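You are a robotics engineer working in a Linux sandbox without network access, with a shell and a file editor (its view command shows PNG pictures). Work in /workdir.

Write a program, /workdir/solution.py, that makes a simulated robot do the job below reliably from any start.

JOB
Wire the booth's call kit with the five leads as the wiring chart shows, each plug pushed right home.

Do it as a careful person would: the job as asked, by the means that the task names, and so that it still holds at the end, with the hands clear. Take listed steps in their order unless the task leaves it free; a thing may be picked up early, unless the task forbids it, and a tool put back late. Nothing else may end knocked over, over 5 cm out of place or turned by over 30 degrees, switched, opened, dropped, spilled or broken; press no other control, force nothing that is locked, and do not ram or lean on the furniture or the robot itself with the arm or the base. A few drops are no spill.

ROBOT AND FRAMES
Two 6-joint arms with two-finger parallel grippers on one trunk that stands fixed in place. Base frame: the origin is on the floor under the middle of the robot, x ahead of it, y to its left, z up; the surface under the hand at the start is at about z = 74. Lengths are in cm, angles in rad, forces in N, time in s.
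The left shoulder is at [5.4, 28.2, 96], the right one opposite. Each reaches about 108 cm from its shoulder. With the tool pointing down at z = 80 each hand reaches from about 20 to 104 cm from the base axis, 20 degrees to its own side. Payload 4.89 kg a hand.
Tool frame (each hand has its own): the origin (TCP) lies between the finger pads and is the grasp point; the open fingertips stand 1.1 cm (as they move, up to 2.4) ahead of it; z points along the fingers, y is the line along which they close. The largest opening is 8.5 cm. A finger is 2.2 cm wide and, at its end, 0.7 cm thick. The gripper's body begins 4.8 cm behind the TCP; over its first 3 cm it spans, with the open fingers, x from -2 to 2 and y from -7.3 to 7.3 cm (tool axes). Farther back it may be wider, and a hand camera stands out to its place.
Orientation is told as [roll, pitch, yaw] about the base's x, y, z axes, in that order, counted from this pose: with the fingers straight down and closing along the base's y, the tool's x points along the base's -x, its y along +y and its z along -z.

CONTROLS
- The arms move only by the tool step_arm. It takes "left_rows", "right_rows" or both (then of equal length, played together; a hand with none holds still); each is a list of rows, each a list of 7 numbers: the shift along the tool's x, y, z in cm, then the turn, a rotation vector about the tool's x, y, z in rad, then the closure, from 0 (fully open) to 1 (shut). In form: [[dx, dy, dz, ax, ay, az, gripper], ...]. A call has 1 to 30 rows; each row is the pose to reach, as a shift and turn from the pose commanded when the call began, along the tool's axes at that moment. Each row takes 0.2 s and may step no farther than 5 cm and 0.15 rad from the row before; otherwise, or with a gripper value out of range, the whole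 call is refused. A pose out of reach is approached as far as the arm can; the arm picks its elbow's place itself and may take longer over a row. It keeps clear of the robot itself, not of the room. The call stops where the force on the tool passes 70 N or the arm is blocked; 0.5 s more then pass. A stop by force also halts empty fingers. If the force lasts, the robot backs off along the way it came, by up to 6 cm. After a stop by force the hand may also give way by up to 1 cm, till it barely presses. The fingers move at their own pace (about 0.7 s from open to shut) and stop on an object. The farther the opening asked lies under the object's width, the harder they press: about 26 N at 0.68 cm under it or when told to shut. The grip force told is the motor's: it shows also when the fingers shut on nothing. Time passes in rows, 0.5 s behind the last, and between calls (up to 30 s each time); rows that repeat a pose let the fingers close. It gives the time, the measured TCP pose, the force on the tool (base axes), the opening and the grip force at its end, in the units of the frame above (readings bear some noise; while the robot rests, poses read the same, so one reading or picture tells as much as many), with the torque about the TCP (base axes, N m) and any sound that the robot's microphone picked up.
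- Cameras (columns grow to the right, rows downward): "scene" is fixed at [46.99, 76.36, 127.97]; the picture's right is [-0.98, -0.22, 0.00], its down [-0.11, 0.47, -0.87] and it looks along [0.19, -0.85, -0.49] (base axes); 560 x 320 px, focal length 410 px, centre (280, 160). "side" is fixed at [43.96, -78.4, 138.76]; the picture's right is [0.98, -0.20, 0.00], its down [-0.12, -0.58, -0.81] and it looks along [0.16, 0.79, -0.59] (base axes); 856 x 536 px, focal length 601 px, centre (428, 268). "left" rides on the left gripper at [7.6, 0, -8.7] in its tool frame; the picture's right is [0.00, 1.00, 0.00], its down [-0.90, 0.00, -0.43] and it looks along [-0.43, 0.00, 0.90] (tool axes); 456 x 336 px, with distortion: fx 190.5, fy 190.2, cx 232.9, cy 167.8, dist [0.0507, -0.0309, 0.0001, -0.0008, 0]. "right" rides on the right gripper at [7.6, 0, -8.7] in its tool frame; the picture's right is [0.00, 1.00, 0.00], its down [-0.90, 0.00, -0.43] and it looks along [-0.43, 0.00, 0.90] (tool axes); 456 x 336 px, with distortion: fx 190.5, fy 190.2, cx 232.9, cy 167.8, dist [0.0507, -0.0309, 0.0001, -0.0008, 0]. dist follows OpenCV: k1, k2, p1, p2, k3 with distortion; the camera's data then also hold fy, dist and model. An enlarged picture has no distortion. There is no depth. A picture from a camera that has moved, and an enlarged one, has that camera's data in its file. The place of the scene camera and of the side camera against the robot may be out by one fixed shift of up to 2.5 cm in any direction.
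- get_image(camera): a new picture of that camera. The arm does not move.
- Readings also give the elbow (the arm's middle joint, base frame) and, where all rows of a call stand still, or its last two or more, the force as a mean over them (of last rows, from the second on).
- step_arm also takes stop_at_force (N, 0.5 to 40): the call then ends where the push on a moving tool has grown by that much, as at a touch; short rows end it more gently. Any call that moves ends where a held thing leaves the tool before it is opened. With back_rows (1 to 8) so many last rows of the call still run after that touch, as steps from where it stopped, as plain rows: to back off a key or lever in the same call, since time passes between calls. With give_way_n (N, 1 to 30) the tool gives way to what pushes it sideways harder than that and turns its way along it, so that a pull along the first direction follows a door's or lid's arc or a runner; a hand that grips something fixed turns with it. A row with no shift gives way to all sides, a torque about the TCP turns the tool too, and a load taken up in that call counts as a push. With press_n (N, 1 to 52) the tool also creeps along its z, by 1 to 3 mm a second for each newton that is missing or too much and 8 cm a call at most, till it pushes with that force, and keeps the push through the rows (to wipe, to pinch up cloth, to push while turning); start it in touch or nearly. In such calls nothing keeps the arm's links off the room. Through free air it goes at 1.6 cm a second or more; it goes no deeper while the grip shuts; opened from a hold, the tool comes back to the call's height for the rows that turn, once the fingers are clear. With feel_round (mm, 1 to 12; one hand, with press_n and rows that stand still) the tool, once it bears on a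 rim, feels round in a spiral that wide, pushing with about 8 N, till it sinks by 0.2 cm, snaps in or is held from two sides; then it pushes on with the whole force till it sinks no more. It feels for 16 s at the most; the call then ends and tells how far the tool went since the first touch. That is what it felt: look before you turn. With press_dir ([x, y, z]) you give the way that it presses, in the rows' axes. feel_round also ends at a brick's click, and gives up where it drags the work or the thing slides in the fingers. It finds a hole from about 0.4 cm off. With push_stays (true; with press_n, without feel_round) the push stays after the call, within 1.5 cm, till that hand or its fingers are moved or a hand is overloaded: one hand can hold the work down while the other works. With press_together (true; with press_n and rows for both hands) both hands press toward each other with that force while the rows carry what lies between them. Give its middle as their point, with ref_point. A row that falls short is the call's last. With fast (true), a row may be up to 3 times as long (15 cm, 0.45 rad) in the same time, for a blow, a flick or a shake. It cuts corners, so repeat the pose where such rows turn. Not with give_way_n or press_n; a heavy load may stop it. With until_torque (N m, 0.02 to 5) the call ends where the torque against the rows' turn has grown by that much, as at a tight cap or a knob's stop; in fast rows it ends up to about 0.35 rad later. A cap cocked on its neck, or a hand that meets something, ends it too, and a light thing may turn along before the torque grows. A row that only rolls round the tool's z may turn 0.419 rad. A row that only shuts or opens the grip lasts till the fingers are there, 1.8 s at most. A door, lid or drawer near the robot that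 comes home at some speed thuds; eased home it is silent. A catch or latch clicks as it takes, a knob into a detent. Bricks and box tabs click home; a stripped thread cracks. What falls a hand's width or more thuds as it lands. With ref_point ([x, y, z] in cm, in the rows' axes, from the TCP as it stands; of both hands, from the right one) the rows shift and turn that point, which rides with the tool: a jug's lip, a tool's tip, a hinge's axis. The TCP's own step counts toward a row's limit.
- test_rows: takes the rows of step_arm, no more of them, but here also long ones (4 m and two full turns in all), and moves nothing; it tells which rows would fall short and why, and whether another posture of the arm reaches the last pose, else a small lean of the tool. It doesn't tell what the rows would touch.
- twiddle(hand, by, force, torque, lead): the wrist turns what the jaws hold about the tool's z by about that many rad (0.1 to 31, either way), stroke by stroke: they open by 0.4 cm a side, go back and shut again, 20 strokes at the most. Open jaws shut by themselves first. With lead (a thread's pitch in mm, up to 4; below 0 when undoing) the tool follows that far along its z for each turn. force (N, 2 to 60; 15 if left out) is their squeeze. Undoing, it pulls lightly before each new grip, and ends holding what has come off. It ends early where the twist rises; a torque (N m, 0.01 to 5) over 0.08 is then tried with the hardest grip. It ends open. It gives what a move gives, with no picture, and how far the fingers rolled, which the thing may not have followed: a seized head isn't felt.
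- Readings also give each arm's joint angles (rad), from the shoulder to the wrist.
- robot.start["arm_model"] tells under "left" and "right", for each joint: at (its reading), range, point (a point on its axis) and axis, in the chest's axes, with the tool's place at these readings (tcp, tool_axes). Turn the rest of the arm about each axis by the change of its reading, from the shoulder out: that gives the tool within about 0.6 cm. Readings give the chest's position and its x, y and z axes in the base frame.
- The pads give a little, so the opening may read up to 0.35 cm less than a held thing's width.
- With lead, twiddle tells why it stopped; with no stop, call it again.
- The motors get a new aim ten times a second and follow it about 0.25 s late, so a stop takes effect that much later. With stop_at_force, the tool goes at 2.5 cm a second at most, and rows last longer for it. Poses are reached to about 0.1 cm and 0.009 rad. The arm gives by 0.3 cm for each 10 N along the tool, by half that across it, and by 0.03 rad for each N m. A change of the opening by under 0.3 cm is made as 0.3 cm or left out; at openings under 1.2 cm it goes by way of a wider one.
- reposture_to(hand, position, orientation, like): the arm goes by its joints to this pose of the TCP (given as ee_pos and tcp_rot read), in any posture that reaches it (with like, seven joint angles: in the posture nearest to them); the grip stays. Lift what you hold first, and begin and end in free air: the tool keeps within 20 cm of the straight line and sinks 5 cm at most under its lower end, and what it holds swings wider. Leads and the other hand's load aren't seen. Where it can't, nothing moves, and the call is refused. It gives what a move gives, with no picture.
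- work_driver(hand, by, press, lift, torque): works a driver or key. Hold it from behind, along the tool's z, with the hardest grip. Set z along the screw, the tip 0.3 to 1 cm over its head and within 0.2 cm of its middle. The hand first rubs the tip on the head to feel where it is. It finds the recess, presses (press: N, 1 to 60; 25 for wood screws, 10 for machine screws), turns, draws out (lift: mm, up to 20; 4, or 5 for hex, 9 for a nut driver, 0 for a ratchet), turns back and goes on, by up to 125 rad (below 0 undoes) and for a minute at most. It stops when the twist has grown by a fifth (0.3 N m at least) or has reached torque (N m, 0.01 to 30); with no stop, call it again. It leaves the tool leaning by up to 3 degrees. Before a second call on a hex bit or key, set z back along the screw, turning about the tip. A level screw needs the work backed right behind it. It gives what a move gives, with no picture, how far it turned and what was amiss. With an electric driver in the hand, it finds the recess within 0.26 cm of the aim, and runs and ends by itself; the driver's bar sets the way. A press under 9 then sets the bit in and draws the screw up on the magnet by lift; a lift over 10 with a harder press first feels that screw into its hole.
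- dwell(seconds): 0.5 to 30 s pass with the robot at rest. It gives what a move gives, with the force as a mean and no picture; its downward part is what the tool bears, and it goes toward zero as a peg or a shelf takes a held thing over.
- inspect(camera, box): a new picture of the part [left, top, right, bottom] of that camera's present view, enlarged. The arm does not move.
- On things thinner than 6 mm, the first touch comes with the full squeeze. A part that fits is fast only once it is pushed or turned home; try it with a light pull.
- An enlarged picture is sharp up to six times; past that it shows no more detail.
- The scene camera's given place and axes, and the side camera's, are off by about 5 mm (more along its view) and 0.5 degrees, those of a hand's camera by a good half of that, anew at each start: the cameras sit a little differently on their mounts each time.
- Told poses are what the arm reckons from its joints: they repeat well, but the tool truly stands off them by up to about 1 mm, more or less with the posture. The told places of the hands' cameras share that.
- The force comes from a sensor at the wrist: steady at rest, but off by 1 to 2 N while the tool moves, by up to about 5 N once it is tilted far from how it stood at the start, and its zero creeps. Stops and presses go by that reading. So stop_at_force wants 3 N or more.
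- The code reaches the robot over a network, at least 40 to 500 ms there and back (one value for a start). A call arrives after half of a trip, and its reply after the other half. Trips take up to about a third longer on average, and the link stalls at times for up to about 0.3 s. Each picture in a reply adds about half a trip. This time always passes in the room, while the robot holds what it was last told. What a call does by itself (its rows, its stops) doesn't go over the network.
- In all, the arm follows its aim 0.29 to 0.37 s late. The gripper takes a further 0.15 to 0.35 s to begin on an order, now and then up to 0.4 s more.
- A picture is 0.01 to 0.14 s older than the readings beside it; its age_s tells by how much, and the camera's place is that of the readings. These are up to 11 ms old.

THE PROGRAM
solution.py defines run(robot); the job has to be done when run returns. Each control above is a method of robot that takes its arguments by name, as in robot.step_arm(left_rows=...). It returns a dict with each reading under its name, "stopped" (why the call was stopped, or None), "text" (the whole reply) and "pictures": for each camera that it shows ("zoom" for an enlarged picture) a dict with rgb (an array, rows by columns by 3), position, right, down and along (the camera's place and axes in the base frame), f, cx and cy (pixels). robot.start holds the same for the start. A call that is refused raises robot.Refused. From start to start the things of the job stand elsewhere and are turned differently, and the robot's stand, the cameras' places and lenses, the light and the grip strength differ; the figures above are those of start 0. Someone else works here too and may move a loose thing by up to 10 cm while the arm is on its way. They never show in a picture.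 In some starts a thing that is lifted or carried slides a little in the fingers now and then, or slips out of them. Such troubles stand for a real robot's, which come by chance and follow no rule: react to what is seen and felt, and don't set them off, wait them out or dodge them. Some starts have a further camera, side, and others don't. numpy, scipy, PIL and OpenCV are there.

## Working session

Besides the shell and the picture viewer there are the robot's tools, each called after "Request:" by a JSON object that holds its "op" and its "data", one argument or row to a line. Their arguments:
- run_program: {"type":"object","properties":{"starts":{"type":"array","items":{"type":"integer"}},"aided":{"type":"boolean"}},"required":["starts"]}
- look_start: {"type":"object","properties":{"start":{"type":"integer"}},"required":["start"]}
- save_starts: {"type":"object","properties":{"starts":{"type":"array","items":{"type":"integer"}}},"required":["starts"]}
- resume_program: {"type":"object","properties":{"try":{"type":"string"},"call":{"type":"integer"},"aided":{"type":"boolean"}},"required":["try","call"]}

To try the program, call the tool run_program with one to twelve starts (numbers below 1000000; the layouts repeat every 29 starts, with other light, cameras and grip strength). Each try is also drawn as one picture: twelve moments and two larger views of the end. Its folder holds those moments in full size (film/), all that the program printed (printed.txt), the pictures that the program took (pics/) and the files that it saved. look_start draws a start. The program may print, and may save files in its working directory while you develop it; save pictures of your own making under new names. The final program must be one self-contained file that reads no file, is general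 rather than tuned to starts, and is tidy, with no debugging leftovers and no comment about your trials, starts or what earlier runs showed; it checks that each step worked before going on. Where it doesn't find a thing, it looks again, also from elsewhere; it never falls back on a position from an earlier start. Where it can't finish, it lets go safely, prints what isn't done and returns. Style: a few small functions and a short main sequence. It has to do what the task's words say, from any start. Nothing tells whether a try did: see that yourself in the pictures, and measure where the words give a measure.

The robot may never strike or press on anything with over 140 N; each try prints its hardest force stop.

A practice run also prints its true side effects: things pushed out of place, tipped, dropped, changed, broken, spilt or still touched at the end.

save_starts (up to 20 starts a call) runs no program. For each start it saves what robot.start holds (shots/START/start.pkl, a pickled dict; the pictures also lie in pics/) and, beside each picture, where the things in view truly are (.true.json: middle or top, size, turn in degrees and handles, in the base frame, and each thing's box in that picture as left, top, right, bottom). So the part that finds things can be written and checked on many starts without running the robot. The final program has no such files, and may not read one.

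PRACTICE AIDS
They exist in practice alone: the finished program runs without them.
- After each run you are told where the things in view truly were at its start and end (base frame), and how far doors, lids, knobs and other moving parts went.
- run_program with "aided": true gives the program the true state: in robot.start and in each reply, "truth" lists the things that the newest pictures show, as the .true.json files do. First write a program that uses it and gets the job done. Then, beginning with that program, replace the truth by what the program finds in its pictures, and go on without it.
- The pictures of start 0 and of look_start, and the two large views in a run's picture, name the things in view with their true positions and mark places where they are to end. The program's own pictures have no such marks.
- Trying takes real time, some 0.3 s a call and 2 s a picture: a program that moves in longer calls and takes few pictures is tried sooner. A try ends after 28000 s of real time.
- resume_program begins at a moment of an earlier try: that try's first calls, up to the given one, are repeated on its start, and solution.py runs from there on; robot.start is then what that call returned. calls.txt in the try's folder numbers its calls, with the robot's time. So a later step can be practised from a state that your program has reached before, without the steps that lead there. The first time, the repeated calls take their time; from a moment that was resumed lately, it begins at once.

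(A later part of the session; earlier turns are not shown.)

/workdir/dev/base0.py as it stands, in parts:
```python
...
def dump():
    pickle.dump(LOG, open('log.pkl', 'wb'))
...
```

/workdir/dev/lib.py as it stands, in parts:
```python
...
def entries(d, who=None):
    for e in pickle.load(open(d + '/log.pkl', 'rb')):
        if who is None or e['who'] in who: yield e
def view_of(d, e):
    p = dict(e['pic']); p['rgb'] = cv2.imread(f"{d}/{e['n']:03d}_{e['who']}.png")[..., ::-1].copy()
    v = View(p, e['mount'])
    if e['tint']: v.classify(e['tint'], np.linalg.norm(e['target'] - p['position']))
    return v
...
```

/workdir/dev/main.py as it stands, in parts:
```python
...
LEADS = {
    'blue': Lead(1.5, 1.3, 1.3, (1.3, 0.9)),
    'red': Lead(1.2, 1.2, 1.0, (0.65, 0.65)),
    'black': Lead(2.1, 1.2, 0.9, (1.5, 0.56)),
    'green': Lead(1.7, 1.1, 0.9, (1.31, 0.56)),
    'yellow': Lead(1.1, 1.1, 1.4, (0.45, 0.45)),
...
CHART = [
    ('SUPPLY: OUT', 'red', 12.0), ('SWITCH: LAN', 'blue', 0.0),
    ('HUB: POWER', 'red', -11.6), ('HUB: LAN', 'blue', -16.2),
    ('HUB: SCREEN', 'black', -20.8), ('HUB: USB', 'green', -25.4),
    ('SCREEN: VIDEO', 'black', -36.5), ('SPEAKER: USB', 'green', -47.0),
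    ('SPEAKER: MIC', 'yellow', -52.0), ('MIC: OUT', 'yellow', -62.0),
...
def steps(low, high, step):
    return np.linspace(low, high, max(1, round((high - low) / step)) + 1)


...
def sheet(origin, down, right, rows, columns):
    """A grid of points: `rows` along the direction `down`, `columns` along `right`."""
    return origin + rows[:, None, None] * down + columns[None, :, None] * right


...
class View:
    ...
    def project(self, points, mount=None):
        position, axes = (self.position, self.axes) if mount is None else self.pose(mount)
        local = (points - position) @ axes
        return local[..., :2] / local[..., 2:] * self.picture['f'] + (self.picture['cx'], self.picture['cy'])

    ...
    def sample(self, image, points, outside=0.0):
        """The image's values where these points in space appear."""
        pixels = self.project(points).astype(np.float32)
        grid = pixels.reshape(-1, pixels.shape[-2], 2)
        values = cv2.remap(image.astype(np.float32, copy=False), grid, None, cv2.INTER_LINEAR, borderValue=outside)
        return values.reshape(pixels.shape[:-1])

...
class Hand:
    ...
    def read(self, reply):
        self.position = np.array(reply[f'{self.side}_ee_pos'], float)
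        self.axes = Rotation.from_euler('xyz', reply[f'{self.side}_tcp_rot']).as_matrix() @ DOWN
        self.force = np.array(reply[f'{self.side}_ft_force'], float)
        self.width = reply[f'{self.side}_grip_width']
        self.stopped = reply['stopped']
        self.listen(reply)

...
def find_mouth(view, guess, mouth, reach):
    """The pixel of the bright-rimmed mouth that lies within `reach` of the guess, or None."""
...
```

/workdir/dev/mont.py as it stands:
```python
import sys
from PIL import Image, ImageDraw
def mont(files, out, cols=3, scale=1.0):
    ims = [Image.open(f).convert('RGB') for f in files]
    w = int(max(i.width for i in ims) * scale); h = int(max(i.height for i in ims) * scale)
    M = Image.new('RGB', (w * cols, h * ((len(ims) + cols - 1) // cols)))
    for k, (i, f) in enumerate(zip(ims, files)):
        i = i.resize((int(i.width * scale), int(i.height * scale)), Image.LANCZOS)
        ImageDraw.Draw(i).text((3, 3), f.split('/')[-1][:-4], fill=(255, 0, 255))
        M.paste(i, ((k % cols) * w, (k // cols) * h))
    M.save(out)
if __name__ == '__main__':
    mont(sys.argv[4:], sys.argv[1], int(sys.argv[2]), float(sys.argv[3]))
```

```bash
cd /workdir && cat dev/wrap.py && cat dev/lib.py && cat dev/tr.sh dev/mn.sh dev/ed.py && ls runs | tail -15 && ls runs/021_start238 runs/021_start238/pics | head -80
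```

```text
# ======== development logging
import pickle as _pk, time as _time, inspect as _insp
np.set_printoptions(precision=2, suppress=True, linewidth=200)
_LOG, _N, _T0, _CALLS = [], [0], [0.0], [0]
_FILE = open('trace.txt', 'w')
def _p(*a):
    print(f'[{_CALLS[0]} {_T0[0]:.0f}s]', *a, file=_FILE, flush=True)
def _short(v):
    if isinstance(v, Plug): return f'{v.colour}({v.centre[0]:.2f},{v.centre[1]:.2f},{np.degrees(v.yaw):.0f};{v.score:.2f})'
    if isinstance(v, Grasp): return f'G({v.point[0]:.1f},{v.point[1]:.1f},{np.degrees(v.yaw):.0f},l{v.lean},w{v.width})'
    if isinstance(v, Hand): return v.side
    if isinstance(v, Socket): return v.name
    if isinstance(v, View): return f'#{getattr(v, "n", "")}'
    if isinstance(v, (float, np.floating)): return f'{v:.3f}'
    if isinstance(v, (list, tuple)):
        return '' if len(v) == 10 and isinstance(v[0], Socket) else '[' + ' '.join(map(_short, v)) + ']'
    if isinstance(v, np.ndarray) and v.ndim == 2: return f'lean{np.arcsin(v[0, 2]):.2f}'
    return str(v)
def _trace(name, args=True):
    if name not in globals(): return
    f = globals()[name]
    def g(*a, **k):
        if args == 2: _p('>', name, *map(_short, a))
        r = f(*a, **k)
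        if name == 'hindrance' and _insp.stack()[1].function in ('overview', 'move_clear', '<listcomp>', '<genexpr>'): return r
        _p(name, *(map(_short, a) if args == 1 else ()), '->', _short(r))
        return r
    globals()[name] = g
for _n in ('overview', 'find_kit', 'choose'): _trace(_n, 0)
for _n in ('close_look', 'hindrance', 'midline', 'plug_in_socket', 'take', 'push_home', 'insert'): _trace(_n, 1)
for _n in ('connect', 'move_clear', 'lay_down', 'push_again', 'roll_flat'): _trace(_n, 2)
_photo = Hand.photo
def _ph(self, target, zoom):
    v = _photo(self, target, zoom)
    st = [s.function for s in _insp.stack()[1:5]]
    who = next(s for s in st if s not in ('look_down', 'g', '<genexpr>'))
    v.n = _N[0]; _N[0] += 1
    cv2.imwrite(f'{v.n:03d}_{who}.png', v.picture['rgb'][..., ::-1])
    _LOG.append(dict(n=v.n, who=who, side=self.side, pic={k: x for k, x in v.picture.items() if k != 'rgb'}, mount=self.mount.copy(), tint=self.table_tint, face=self.face, table=self.table, target=np.array(target), tcp=self.position, axes=self.axes, width=self.width, truth=_TRUTH[0], call=_CALLS[0]))
    if who == 'midline' and _TRUTH[0]:
        t = min((t for t in _TRUTH[0] if 'plug' in t['name']), key=lambda t: np.linalg.norm(t['centre'] - target))
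        _p('   truth', v.n, t['name'], np.array(t['centre']) - target + (0.5 - LEADS[t['name'].split()[0]].nose / 2) * X, t['yaw'] + 90, t['tilt'], t['foot_top_z'])
    if len(_LOG) % 10 == 0: _pk.dump(_LOG, open('log.pkl', 'wb'))
    return v
Hand.photo = _ph
_TRUTH = [None]
class _Proxy:
    def __init__(s, r): s._r = r; s.start = r.start; s.Refused = r.Refused
    def __getattr__(s, name):
        def call(**k):
            r = getattr(s._r, name)(**k)
            _CALLS[0] += 1; _T0[0] = r.get('time_s', _T0[0]); _TRUTH[0] = r.get('truth')
            extra = [l[:110] for l in r['text'].split('\n') if not l.startswith(('left', 'right', 'chest', 'time', 'truth', 'stops so far')) and 'times; it has' not in l and 'by as much as was asked' not in l]
            if name == 'step_arm':
                side = 'left' if 'left_rows' in k else 'right'
                who = [s.function for s in _insp.stack()[2:5] if s.function not in ('fly', 'g')][0]
                if extra or r['stopped'] or who in ('push_home', 'insert'):
                    _p('     ', who, side[0], r[side + '_ee_pos'], r[side + '_tcp_rot'], 'F', r[side + '_ft_force'], 'w', r[side + '_grip_width'], r[side + '_grip_force'], 'STOP' if r['stopped'] else '', *extra)
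            elif any('heard' in l for l in extra): _p('     ', name, *extra)
            return r
        return call
_survey = survey
def survey(hand, other, sockets, switch):
    _survey(hand, other, sockets, switch)
    _p('survey', hand.side, hand.mount[:3], np.degrees(hand.mount[3:]), f'face {hand.face:.2f} table {hand.table:.2f}', np.array([s.place[hand.side][1] - s.offset for s in sockets if hand.side in s.place]))
_run = run
def run(robot):
    t = _time.time()
    try:
        _run(_Proxy(robot))
    finally:
        _pk.dump(_LOG, open('log.pkl', 'wb'))
        _p('real time', round(_time.time() - t))
import sys, glob, time, pickle; sys.path.insert(0, 'dev')
from main import *
from types import SimpleNamespace as NS
np.set_printoptions(precision=2, suppress=True, linewidth=200)
def entries(d, who=None):
    for e in pickle.load(open(d + '/log.pkl', 'rb')):
        if who is None or e['who'] in who: yield e
def view_of(d, e):
    p = dict(e['pic']); p['rgb'] = cv2.imread(f"{d}/{e['n']:03d}_{e['who']}.png")[..., ::-1].copy()
    v = View(p, e['mount'])
    if e['tint']: v.classify(e['tint'], np.linalg.norm(e['target'] - p['position']))
    return v
def true_plug(e, near, colour=''):
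    t = min((t for t in e['truth'] if 'plug' in t['name'] and t['name'].startswith(colour)), key=lambda t: np.linalg.norm(t['centre'] - near))
    c = t['name'].split()[0]; yaw = np.radians(t['yaw'] + 90)
    return c, np.array(t['centre']) + heading(yaw) * (0.5 - LEADS[c].nose / 2), yaw, t['tilt']
#!/bin/bash
# tr.sh run from to [width]
awk -F'[][ ]' -v a=$2 -v b=$3 '$2>=a && $2<=b' runs/$1/trace.txt | cut -c1-${4:-170}
#!/bin/bash
# mn.sh cols scale run:n,n,n ...
c=$1; s=$2; shift 2; f=()
for a in "$@"; do r=${a%%:*}; for n in $(echo ${a#*:} | tr , ' '); do f+=(runs/$r/$(printf %03d $n)_*.png); done; done
rm -f v/m.png; python dev/mont.py v/m.png $c $s "${f[@]}"
class Ed:
    def __init__(s, path='dev/main.py'): s.path = path; s.s = open(path).read()
    def sub(s, a, b, new):
        i = s.s.index(a); j = s.s.index(b, i) if b else len(s.s)
        s.s = s.s[:i] + new + s.s[j:]
    def rep(s, a, b):
        assert s.s.count(a) == 1, (a, s.s.count(a))
        s.s = s.s.replace(a, b)
    def save(s): open(s.path, 'w').write(s.s)
018_start230
019_start113
020_start113
021_start236
021_start237
021_start238
021_start240
021_start244
021_start245
021_start246
021_start250
021_start254
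021_start255
021_start258
021_start259
runs/021_start238:
000_find_kit.png
001_sight.png
002_sight.png
003_sight.png
004_sight.png
005_sight.png
006_sight.png
007_sight.png
008_sight.png
009_sight.png
010_sight.png
011_sight.png
012_learn_table_tint.png
013_sight.png
014_sight.png
015_sight.png
016_sight.png
017_sight.png
018_sight.png
019_sight.png
020_sight.png
021_sight.png
022_sight.png
023_sight.png
024_sight.png
calls.txt
film
film.png
log.pkl
pics
printed.txt
solution.py
trace.txt

runs/021_start238/pics:
000_left.json
000_left.png
000_right.json
000_right.png
000_scene.json
000_scene.png
000_side.json
000_side.png
002_zoom.json
002_zoom.png
006_zoom.json
006_zoom.png
008_zoom.json
008_zoom.png
011_zoom.json
011_zoom.png
013_zoom.json
013_zoom.png
015_zoom.json
015_zoom.png
018_zoom.json
018_zoom.png
020_zoom.json
020_zoom.png
022_zoom.json
022_zoom.png
025_zoom.json
025_zoom.png
027_zoom.json
027_zoom.png
029_zoom.json
029_zoom.png
033_zoom.json
033_zoom.png
038_zoom.json
038_zoom.png
041_zoom.json
041_zoom.png
043_zoom.json
043_zoom.png
046_zoom.json
046_zoom.png
048_zoom.json
048_zoom.png
```

```bash
cd /workdir && dev/tr.sh 021_start246 96 113 220
```

```text
[97 137s] take right G(61.3,-47.8,-8,l0.2,w1.1) 73.986 -> True
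[100 144s]    truth 35 yellow plug [-0.06  0.07 -0.03] 0.0 94 [79.7, 81.1]
[100 144s] midline right [ 58.66 -43.07  80.43] -> -0.020
[101 147s]       insert r [62.14, -43.0, 80.04] [-0.002, -0.203, 0.0] F [-0.8, 0.4, -0.4] w 1.08 36.0 
[102 148s]       insert r [62.13, -43.01, 80.05] [-0.002, -0.204, 0.0] F [-0.9, 0.2, -0.2] w 1.08 35.9 
[103 152s]       push_home r [63.65, -43.06, 79.96] [-0.002, -0.197, -0.001] F [-1.9, 0.6, -2.7] w 1.08 35.8 STOP
[104 154s]       push_home r [63.69, -43.05, 79.98] [-0.002, -0.188, -0.003] F [-12.4, -0.7, -0.6] w 1.08 35.8 
[105 155s]       push_home r [63.75, -43.03, 79.99] [-0.002, -0.185, -0.004] F [-14.6, -1.2, -0.2] w 1.08 36.1 
[106 156s]       push_home r [63.87, -43.04, 80.02] [0.0, -0.182, -0.002] F [-19.8, 0.8, 0.5] w 1.08 35.8 
[107 157s]       push_home r [63.92, -43.05, 80.03] [0.0, -0.18, -0.002] F [-22.7, 0.6, 1.2] w 1.08 36.2 
[108 158s]       push_home r [63.87, -43.06, 79.91] [0.002, -0.218, -0.004] F [-22.8, -0.8, 0.8] w 1.08 35.8 
[109 159s]       push_home r [64.3, -43.06, 80.11] [0.0, -0.192, -0.001] F [2.8, 2.0, 1.8] w 1.08 35.5 STOP heard: snap stopped in row 2 (right hand): the force on the tool passed its limit at 70 N (the readings are from
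[110 160s]       push_home r [64.22, -43.06, 80.12] [0.0, -0.188, -0.002] F [3.0, 1.3, 1.3] w 1.08 35.5 
[110 160s] push_home right [ 64.28 -43.01  80.08] lean0.20 [ 66.54 -43.03  77.99] -> True
[110 160s] insert right [-3.17 -0.02  2.78] [ 66.54 -43.03  77.99] 1.400 -> True
[110 160s] connect -> True
```

```bash
cd /workdir && grep -h "passed its limit" runs/01[2-9]*/trace.txt runs/02*/trace.txt | cut -c1-260; grep -l "passed its limit" runs/0*/trace.txt; cat runs/021_start246/printed.txt; sed -n 105,112p runs/021_start246/calls.txt | cut -c1-400; cat runs/021_start238/trace.txt
```

```text
[109 159s]       push_home r [64.3, -43.06, 80.11] [0.0, -0.192, -0.001] F [2.8, 2.0, 1.8] w 1.08 35.5 STOP heard: snap stopped in row 2 (right hand): the force on the tool passed its limit at 70 N (the readings are from after the
runs/011_start1/trace.txt
runs/011_start3/trace.txt
runs/011_start4/trace.txt
runs/011_start5/trace.txt
runs/011_start6/trace.txt
runs/011_start7/trace.txt
runs/011_start8/trace.txt
runs/021_start246/trace.txt
All ten plugs are home.
105 154.7 s step_arm
106 156.0 s step_arm
107 157.0 s step_arm
108 158.1 s step_arm
109 159.4 s step_arm
110 160.5 s step_arm
111 161.9 s step_arm
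112 163.4 s step_arm
[2 2s] find_kit -> [82.4 18.8 78. ]
[26 33s] survey left [-0.01 -0.25  0.28] [0.08 0.07 0.03] face 81.56 table 74.01 [18.95 18.95 18.98 18.96 18.96 18.95]
[54 70s] real time 73
```

```bash
cd /workdir && cat > dev/t40.py <<'E'
from lib import *
import main
d = sys.argv[1]
es = [e for e in entries(d) if e['who'] == 'sight']
print(es[0]['truth'] and [ (t['name'], t['centre']) for t in es[12]['truth']])
for e in es:
    v = view_of(d, e)
    out = []
    for c in ('green', 'blue'):
        px = find_mouth(v, e['target'], LEADS[c].mouth, 1.5)
        out.append(None if px is None else px - v.project(e['target']))
    print(e['n'], e['side'], e['target'], e['mount'][:3], np.degrees(e['mount'][3:]), out)
E
python dev/t40.py runs/021_start238; dev/mn.sh 3 1 021_start238:13,14,15,16,17,18
```

```text
[('blue lead', [61.7, 12.8, 74.3]), ('blue plug', [74.3, 15.7, 74.6]), ('blue plug', [72.8, 6.2, 74.6]), ('red lead', [62.8, 37.0, 74.2]), ('red plug', [75.4, 34.9, 74.6]), ('red plug', [70.4, 26.7, 74.6]), ('black lead', [58.2, -7.7, 74.3]), ('black plug', [68.3, 0.1, 74.6]), ('black plug', [70.9, -9.2, 74.6]), ('green lead', [62.1, -23.1, 74.3]), ('green plug', [72.7, -16.0, 74.5]), ('green plug', [74.7, -25.4, 74.5]), ('yellow lead', [52.9, -32.1, 74.3]), ('yellow plug', [61.7, -22.6, 74.6]), ('yellow plug', [65.9, -31.3, 74.5]), ('blue tap button', [81.0, -67.0, 74.8])]
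1 left [82.4  2.6 78. ] [0. 0. 0.] [0. 0. 0.] [array([ 7.42, 12.14]), array([7.38, 2.31])]
2 left [82.46  2.72 78.  ] [-0.01 -0.02  0.  ] [ 0.01 -0.01  0.  ] [array([29.62, 10.79]), array([29.57,  0.97])]
3 left [81.5   2.83 78.02] [ 0.08 -0.25  0.09] [0.12 0.03 0.  ] [array([ 2.81, 10.65]), array([2.8 , 1.75])]
4 left [81.55  2.76 78.02] [ 0.01 -0.24  0.14] [ 0.13 -0.    0.03] [array([-0.67,  6.43]), array([-0.71,  0.48])]
5 left [81.55  2.75 78.02] [-0.   -0.23  0.15] [0.16 0.04 0.01] [array([-0.02, -5.22]), array([-0.02,  2.05])]
6 left [81.56 -6.45 78.  ] [-0.   -0.25  0.24] [0.1  0.04 0.01] [array([-0.26,  1.95]), None]
7 left [81.56 -1.85 78.01] [-0.   -0.25  0.31] [0.05 0.04 0.02] [array([ 7.42, -1.14]), None]
8 left [81.56  2.75 78.01] [-0.   -0.25  0.28] [0.07 0.04 0.02] [array([  0.67, -10.37]), array([ 0.69, -0.84])]
9 left [81.56  7.36 78.01] [-0.01 -0.25  0.27] [0.08 0.07 0.03] [None, None]
10 left [81.56 18.96 78.01] [-0.01 -0.25  0.26] [0.09 0.07 0.03] [array([ -0.73, -10.13]), array([-0.78, -0.36])]
11 left [81.56 30.96 78.01] [-0.01 -0.25  0.26] [0.09 0.07 0.03] [None, None]
13 right [ 82.4 -28.2  78. ] [0. 0. 0.] [0. 0. 0.] [array([-35.53,  73.19]), None]
14 right [ 84.14 -28.85  78.05] [ 0.05 -0.75  0.08] [0.27 0.03 0.  ] [None, None]
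15 right [ 84.14 -28.85  78.05] [ 0.05 -0.75  0.08] [0.27 0.03 0.  ] [array([-40.19,  -1.68]), None]
16 right [ 82.8  -28.96  78.06] [-0.07 -1.09  0.15] [ 0.27 -0.04  0.01] [array([  3.51, -25.62]), array([ 45.79, -18.52])]
17 right [ 82.5  -29.48  78.11] [-0.52 -1.37 -0.22] [-0.42 -0.25  0.23] [array([ 74.28, -24.1 ]), None]
18 right [81.91  5.43 78.24] [-1.57 -1.22 -0.22] [-0.16  0.62  0.41] [array([-26.45,  11.04]), None]
19 right [82.01  0.91 78.51] [-1.31 -1.01 -0.02] [-0.35  0.6   0.3 ] [None, None]
20 right [82.01  0.91 78.51] [-1.31 -1.01 -0.02] [-0.35  0.6   0.3 ] [None, None]
21 right [82.01  0.91 78.51] [-1.31 -1.01 -0.02] [-0.35  0.6   0.3 ] [array([ 34.03, -59.41]), None]
22 right [82.01  0.91 78.51] [-1.31 -1.01 -0.02] [-0.35  0.6   0.3 ] [None, None]
23 right [82.01  0.91 78.51] [-1.31 -1.01 -0.02] [-0.35  0.6   0.3 ] [None, None]
24 right [82.01  0.91 78.51] [-1.31 -1.01 -0.02] [-0.35  0.6   0.3 ] [None, None]
```

View /workdir/v/m.png

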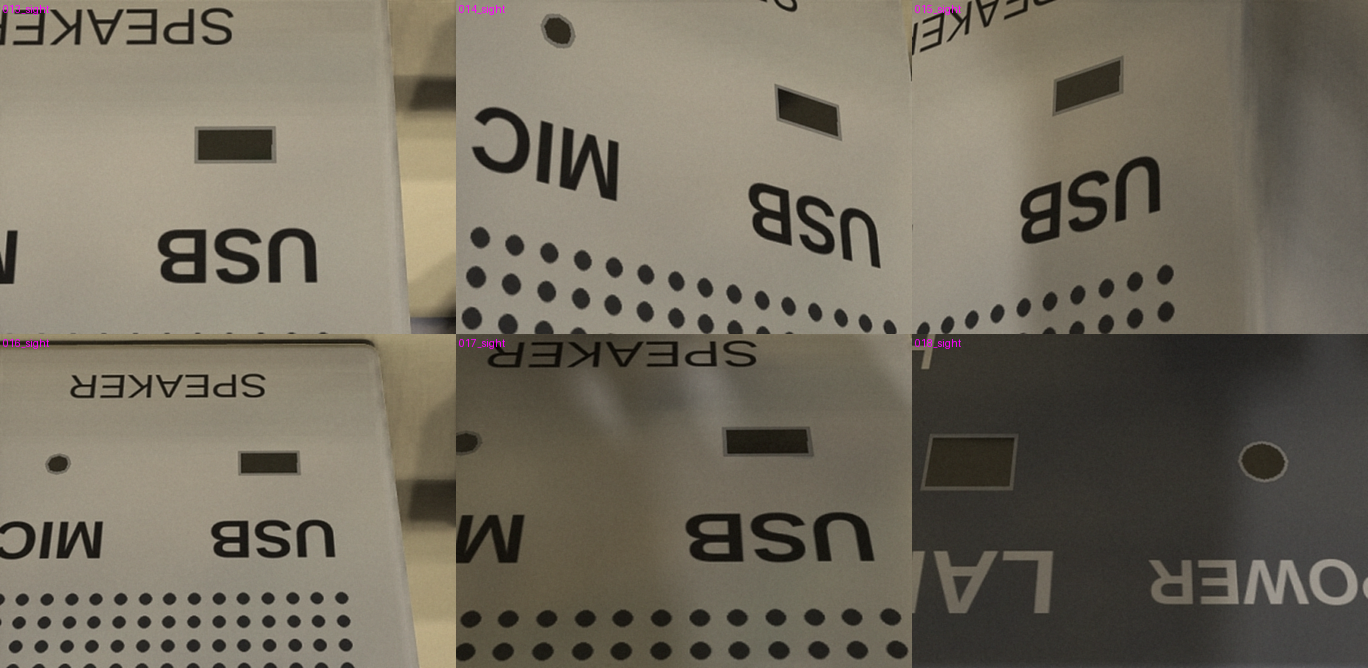

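```bash
cd /workdir && cat > dev/t41.py <<'E'
from lib import *
import re
def score_map(view, guess, mouth, reach):
    pitch, (width, height) = 0.02, mouth
    span = steps(-reach - 0.9, reach + 0.9, pitch)
    front = view.sample(view.light.mean(2), sheet(guess, Z, Y, span, span))
    v, u = np.mgrid[-45:46, -45:46] * pitch
    edge = np.hypot(u, v) - width / 2 if width == height else np.maximum(abs(u) - width / 2, abs(v) - height / 2)
    rim, hole = np.exp(-((edge - 0.03) / 0.025) ** 2), np.exp(-((edge + 0.06) / 0.04) ** 2)
    u, v = u / width, v / height
    score = 1.0
    for side in (u >= abs(v), -u >= abs(v), v >= abs(u), -v >= abs(u)):
        kernel = rim * side / rim[side].sum() - hole * side / hole[side].sum()
        score = score * np.clip(cv2.filter2D(front, -1, kernel)[45:-45, 45:-45], 0, None) ** 0.25
    inside = (edge < -0.06) / np.sum(edge < -0.06)
    m, m2 = (cv2.filter2D(front.astype(float) ** p, -1, inside)[45:-45, 45:-45] for p in (1, 2))
    return score, np.sqrt(np.maximum(m2 - m * m, 0)), span[45:-45]
rows = []
for d in sys.argv[1:]:
    es = list(entries(d))
    tr = open(d + '/trace.txt').read()
    sv = re.findall(r'survey (\w+) .*face ([\d.]+) table ([\d.]+) \[ *([-\d.]+)', tr)
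    if len(sv) < 1: continue
    face, ysw = float(sv[0][1]), float(sv[0][3])
    for side in ('left', 'right'):
        later = [e for e in es if e['side'] == side and e['who'] == 'learn_table_tint']
        mount = later[0]['mount'] if later else np.zeros(6)
        for e in es:
            if e['who'] != 'sight' or e['side'] != side: continue
            name, col, off = min(CHART, key=lambda c: abs(ysw + c[2] - e['target'][1]))
            e = dict(e, mount=mount); v = view_of(d, e)
            s, sd, sp = score_map(v, np.array([face, ysw + off, 78.0]), LEADS[col].mouth, 2.2)
            near = np.hypot(*np.meshgrid(sp, sp)) < 0.45
            r = [d[5:], e['n'], name]
            for k in (0, 1, 2):
                t = s - k * sd
                r += [t[near].max(), t[~near].max()]
            rows.append(r)
pickle.dump(rows, open('/tmp/t41.pkl', 'wb'))
a = np.array([r[3:] for r in rows])
print(len(a))
for k in range(3):
    print(k, 'true pct', np.percentile(a[:, 2*k], [0, 0.5, 2, 10, 50]), 'false pct', np.percentile(a[:, 2*k+1], [50, 90, 98, 99.5, 100]), 'false>true', (a[:, 2*k+1] > a[:, 2*k]).sum())
for r in sorted(rows, key=lambda r: r[5] - r[6])[:12]: print(r[:3], np.array(r[3:]))
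E
time python dev/t41.py runs/021_* runs/018_* runs/015_* runs/014_*
```

```text
1113
0 true pct [0.24 0.37 0.44 0.54 0.77] false pct [0.25 0.58 1.01 1.04 1.07] false>true 79
1 true pct [0.14 0.27 0.38 0.48 0.71] false pct [0.02 0.15 0.93 0.98 1.02] false>true 43
2 true pct [-0.43 -0.31 -0.08  0.35  0.65] false pct [0.   0.03 0.85 0.91 0.98] false>true 73
['015_start121', 11, 'SUPPLY: OUT'] [0.24 0.95 0.23 0.89 0.22 0.83]
['015_start97', 12, 'SUPPLY: OUT'] [0.42 1.04 0.4  0.96 0.37 0.88]
['018_start230', 11, 'SUPPLY: OUT'] [0.45 1.04 0.43 0.99 0.41 0.95]
['018_start208', 11, 'SUPPLY: OUT'] [0.41 1.02 0.4  0.93 0.4  0.85]
['021_start245', 12, 'SUPPLY: OUT'] [0.45 1.02 0.43 0.95 0.42 0.89]
['018_start105', 12, 'SUPPLY: OUT'] [0.42 1.   0.4  0.92 0.39 0.84]
['018_start228', 12, 'SUPPLY: OUT'] [0.48 1.04 0.46 0.98 0.44 0.91]
['021_start258', 12, 'SUPPLY: OUT'] [0.36 0.95 0.34 0.85 0.31 0.75]
['015_start92', 11, 'SUPPLY: OUT'] [0.41 0.98 0.4  0.91 0.39 0.84]
['015_start105', 12, 'SUPPLY: OUT'] [0.43 1.   0.41 0.92 0.4  0.85]
['021_start255', 12, 'SUPPLY: OUT'] [0.35 0.94 0.33 0.84 0.31 0.75]
['018_start213', 12, 'SUPPLY: OUT'] [0.49 1.05 0.48 0.99 0.47 0.92]
real	1m59.056s
user	1m52.182s
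sys	0m4.735s
```

```bash
cd /workdir && python - <<'E'
import pickle, numpy as np
np.set_printoptions(precision=2, suppress=True, linewidth=200)
rows = pickle.load(open('/tmp/t41.pkl','rb'))
for n in sorted({r[2] for r in rows}):
    a = np.array([r[3:] for r in rows if r[2]==n])
    print(n, len(a), 'k0 true', np.percentile(a[:,0],[0,5,50]), 'false', np.percentile(a[:,1],[50,95,100]), '| k1 true', np.percentile(a[:,2],[0,5,50]), 'false', np.percentile(a[:,3],[50,95,100]))
E
dev/mn.sh 3 1 015_start121:11,10,9 021_start245:12,11,6
```

```text
HUB: LAN 319 k0 true [0.38 0.56 0.81] false [0.11 0.19 0.34] | k1 true [0.29 0.44 0.72] false [0.02 0.03 0.04]
HUB: POWER 67 k0 true [0.3  0.42 0.53] false [0.1  0.11 0.13] | k1 true [0.29 0.4  0.51] false [0.04 0.06 0.06]
HUB: SCREEN 86 k0 true [0.45 0.55 0.68] false [0.12 0.35 0.41] | k1 true [0.14 0.29 0.59] false [0.02 0.03 0.05]
HUB: USB 94 k0 true [0.54 0.57 0.65] false [0.24 0.26 0.27] | k1 true [0.39 0.48 0.61] false [0.02 0.04 0.04]
MIC: OUT 47 k0 true [0.62 0.68 0.74] false [0.53 0.55 0.56] | k1 true [0.6  0.65 0.72] false [0.46 0.49 0.5 ]
SCREEN: VIDEO 69 k0 true [0.66 0.68 0.74] false [0.73 0.78 0.87] | k1 true [0.56 0.62 0.71] false [0.09 0.24 0.34]
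SPEAKER: MIC 47 k0 true [0.73 0.77 0.82] false [0.43 0.6  0.64] | k1 true [0.72 0.74 0.8 ] false [0.   0.23 0.25]
SPEAKER: USB 287 k0 true [0.53 0.68 0.81] false [0.53 0.56 0.59] | k1 true [0.5  0.64 0.78] false [-0.    0.    0.12]
SUPPLY: OUT 49 k0 true [0.24 0.37 0.47] false [1.01 1.05 1.07] | k1 true [0.23 0.35 0.46] false [0.93 0.99 1.02]
SWITCH: LAN 48 k0 true [0.33 0.45 0.55] false [0.1  0.14 0.15] | k1 true [0.26 0.4  0.51] false [0.03 0.05 0.05]
```

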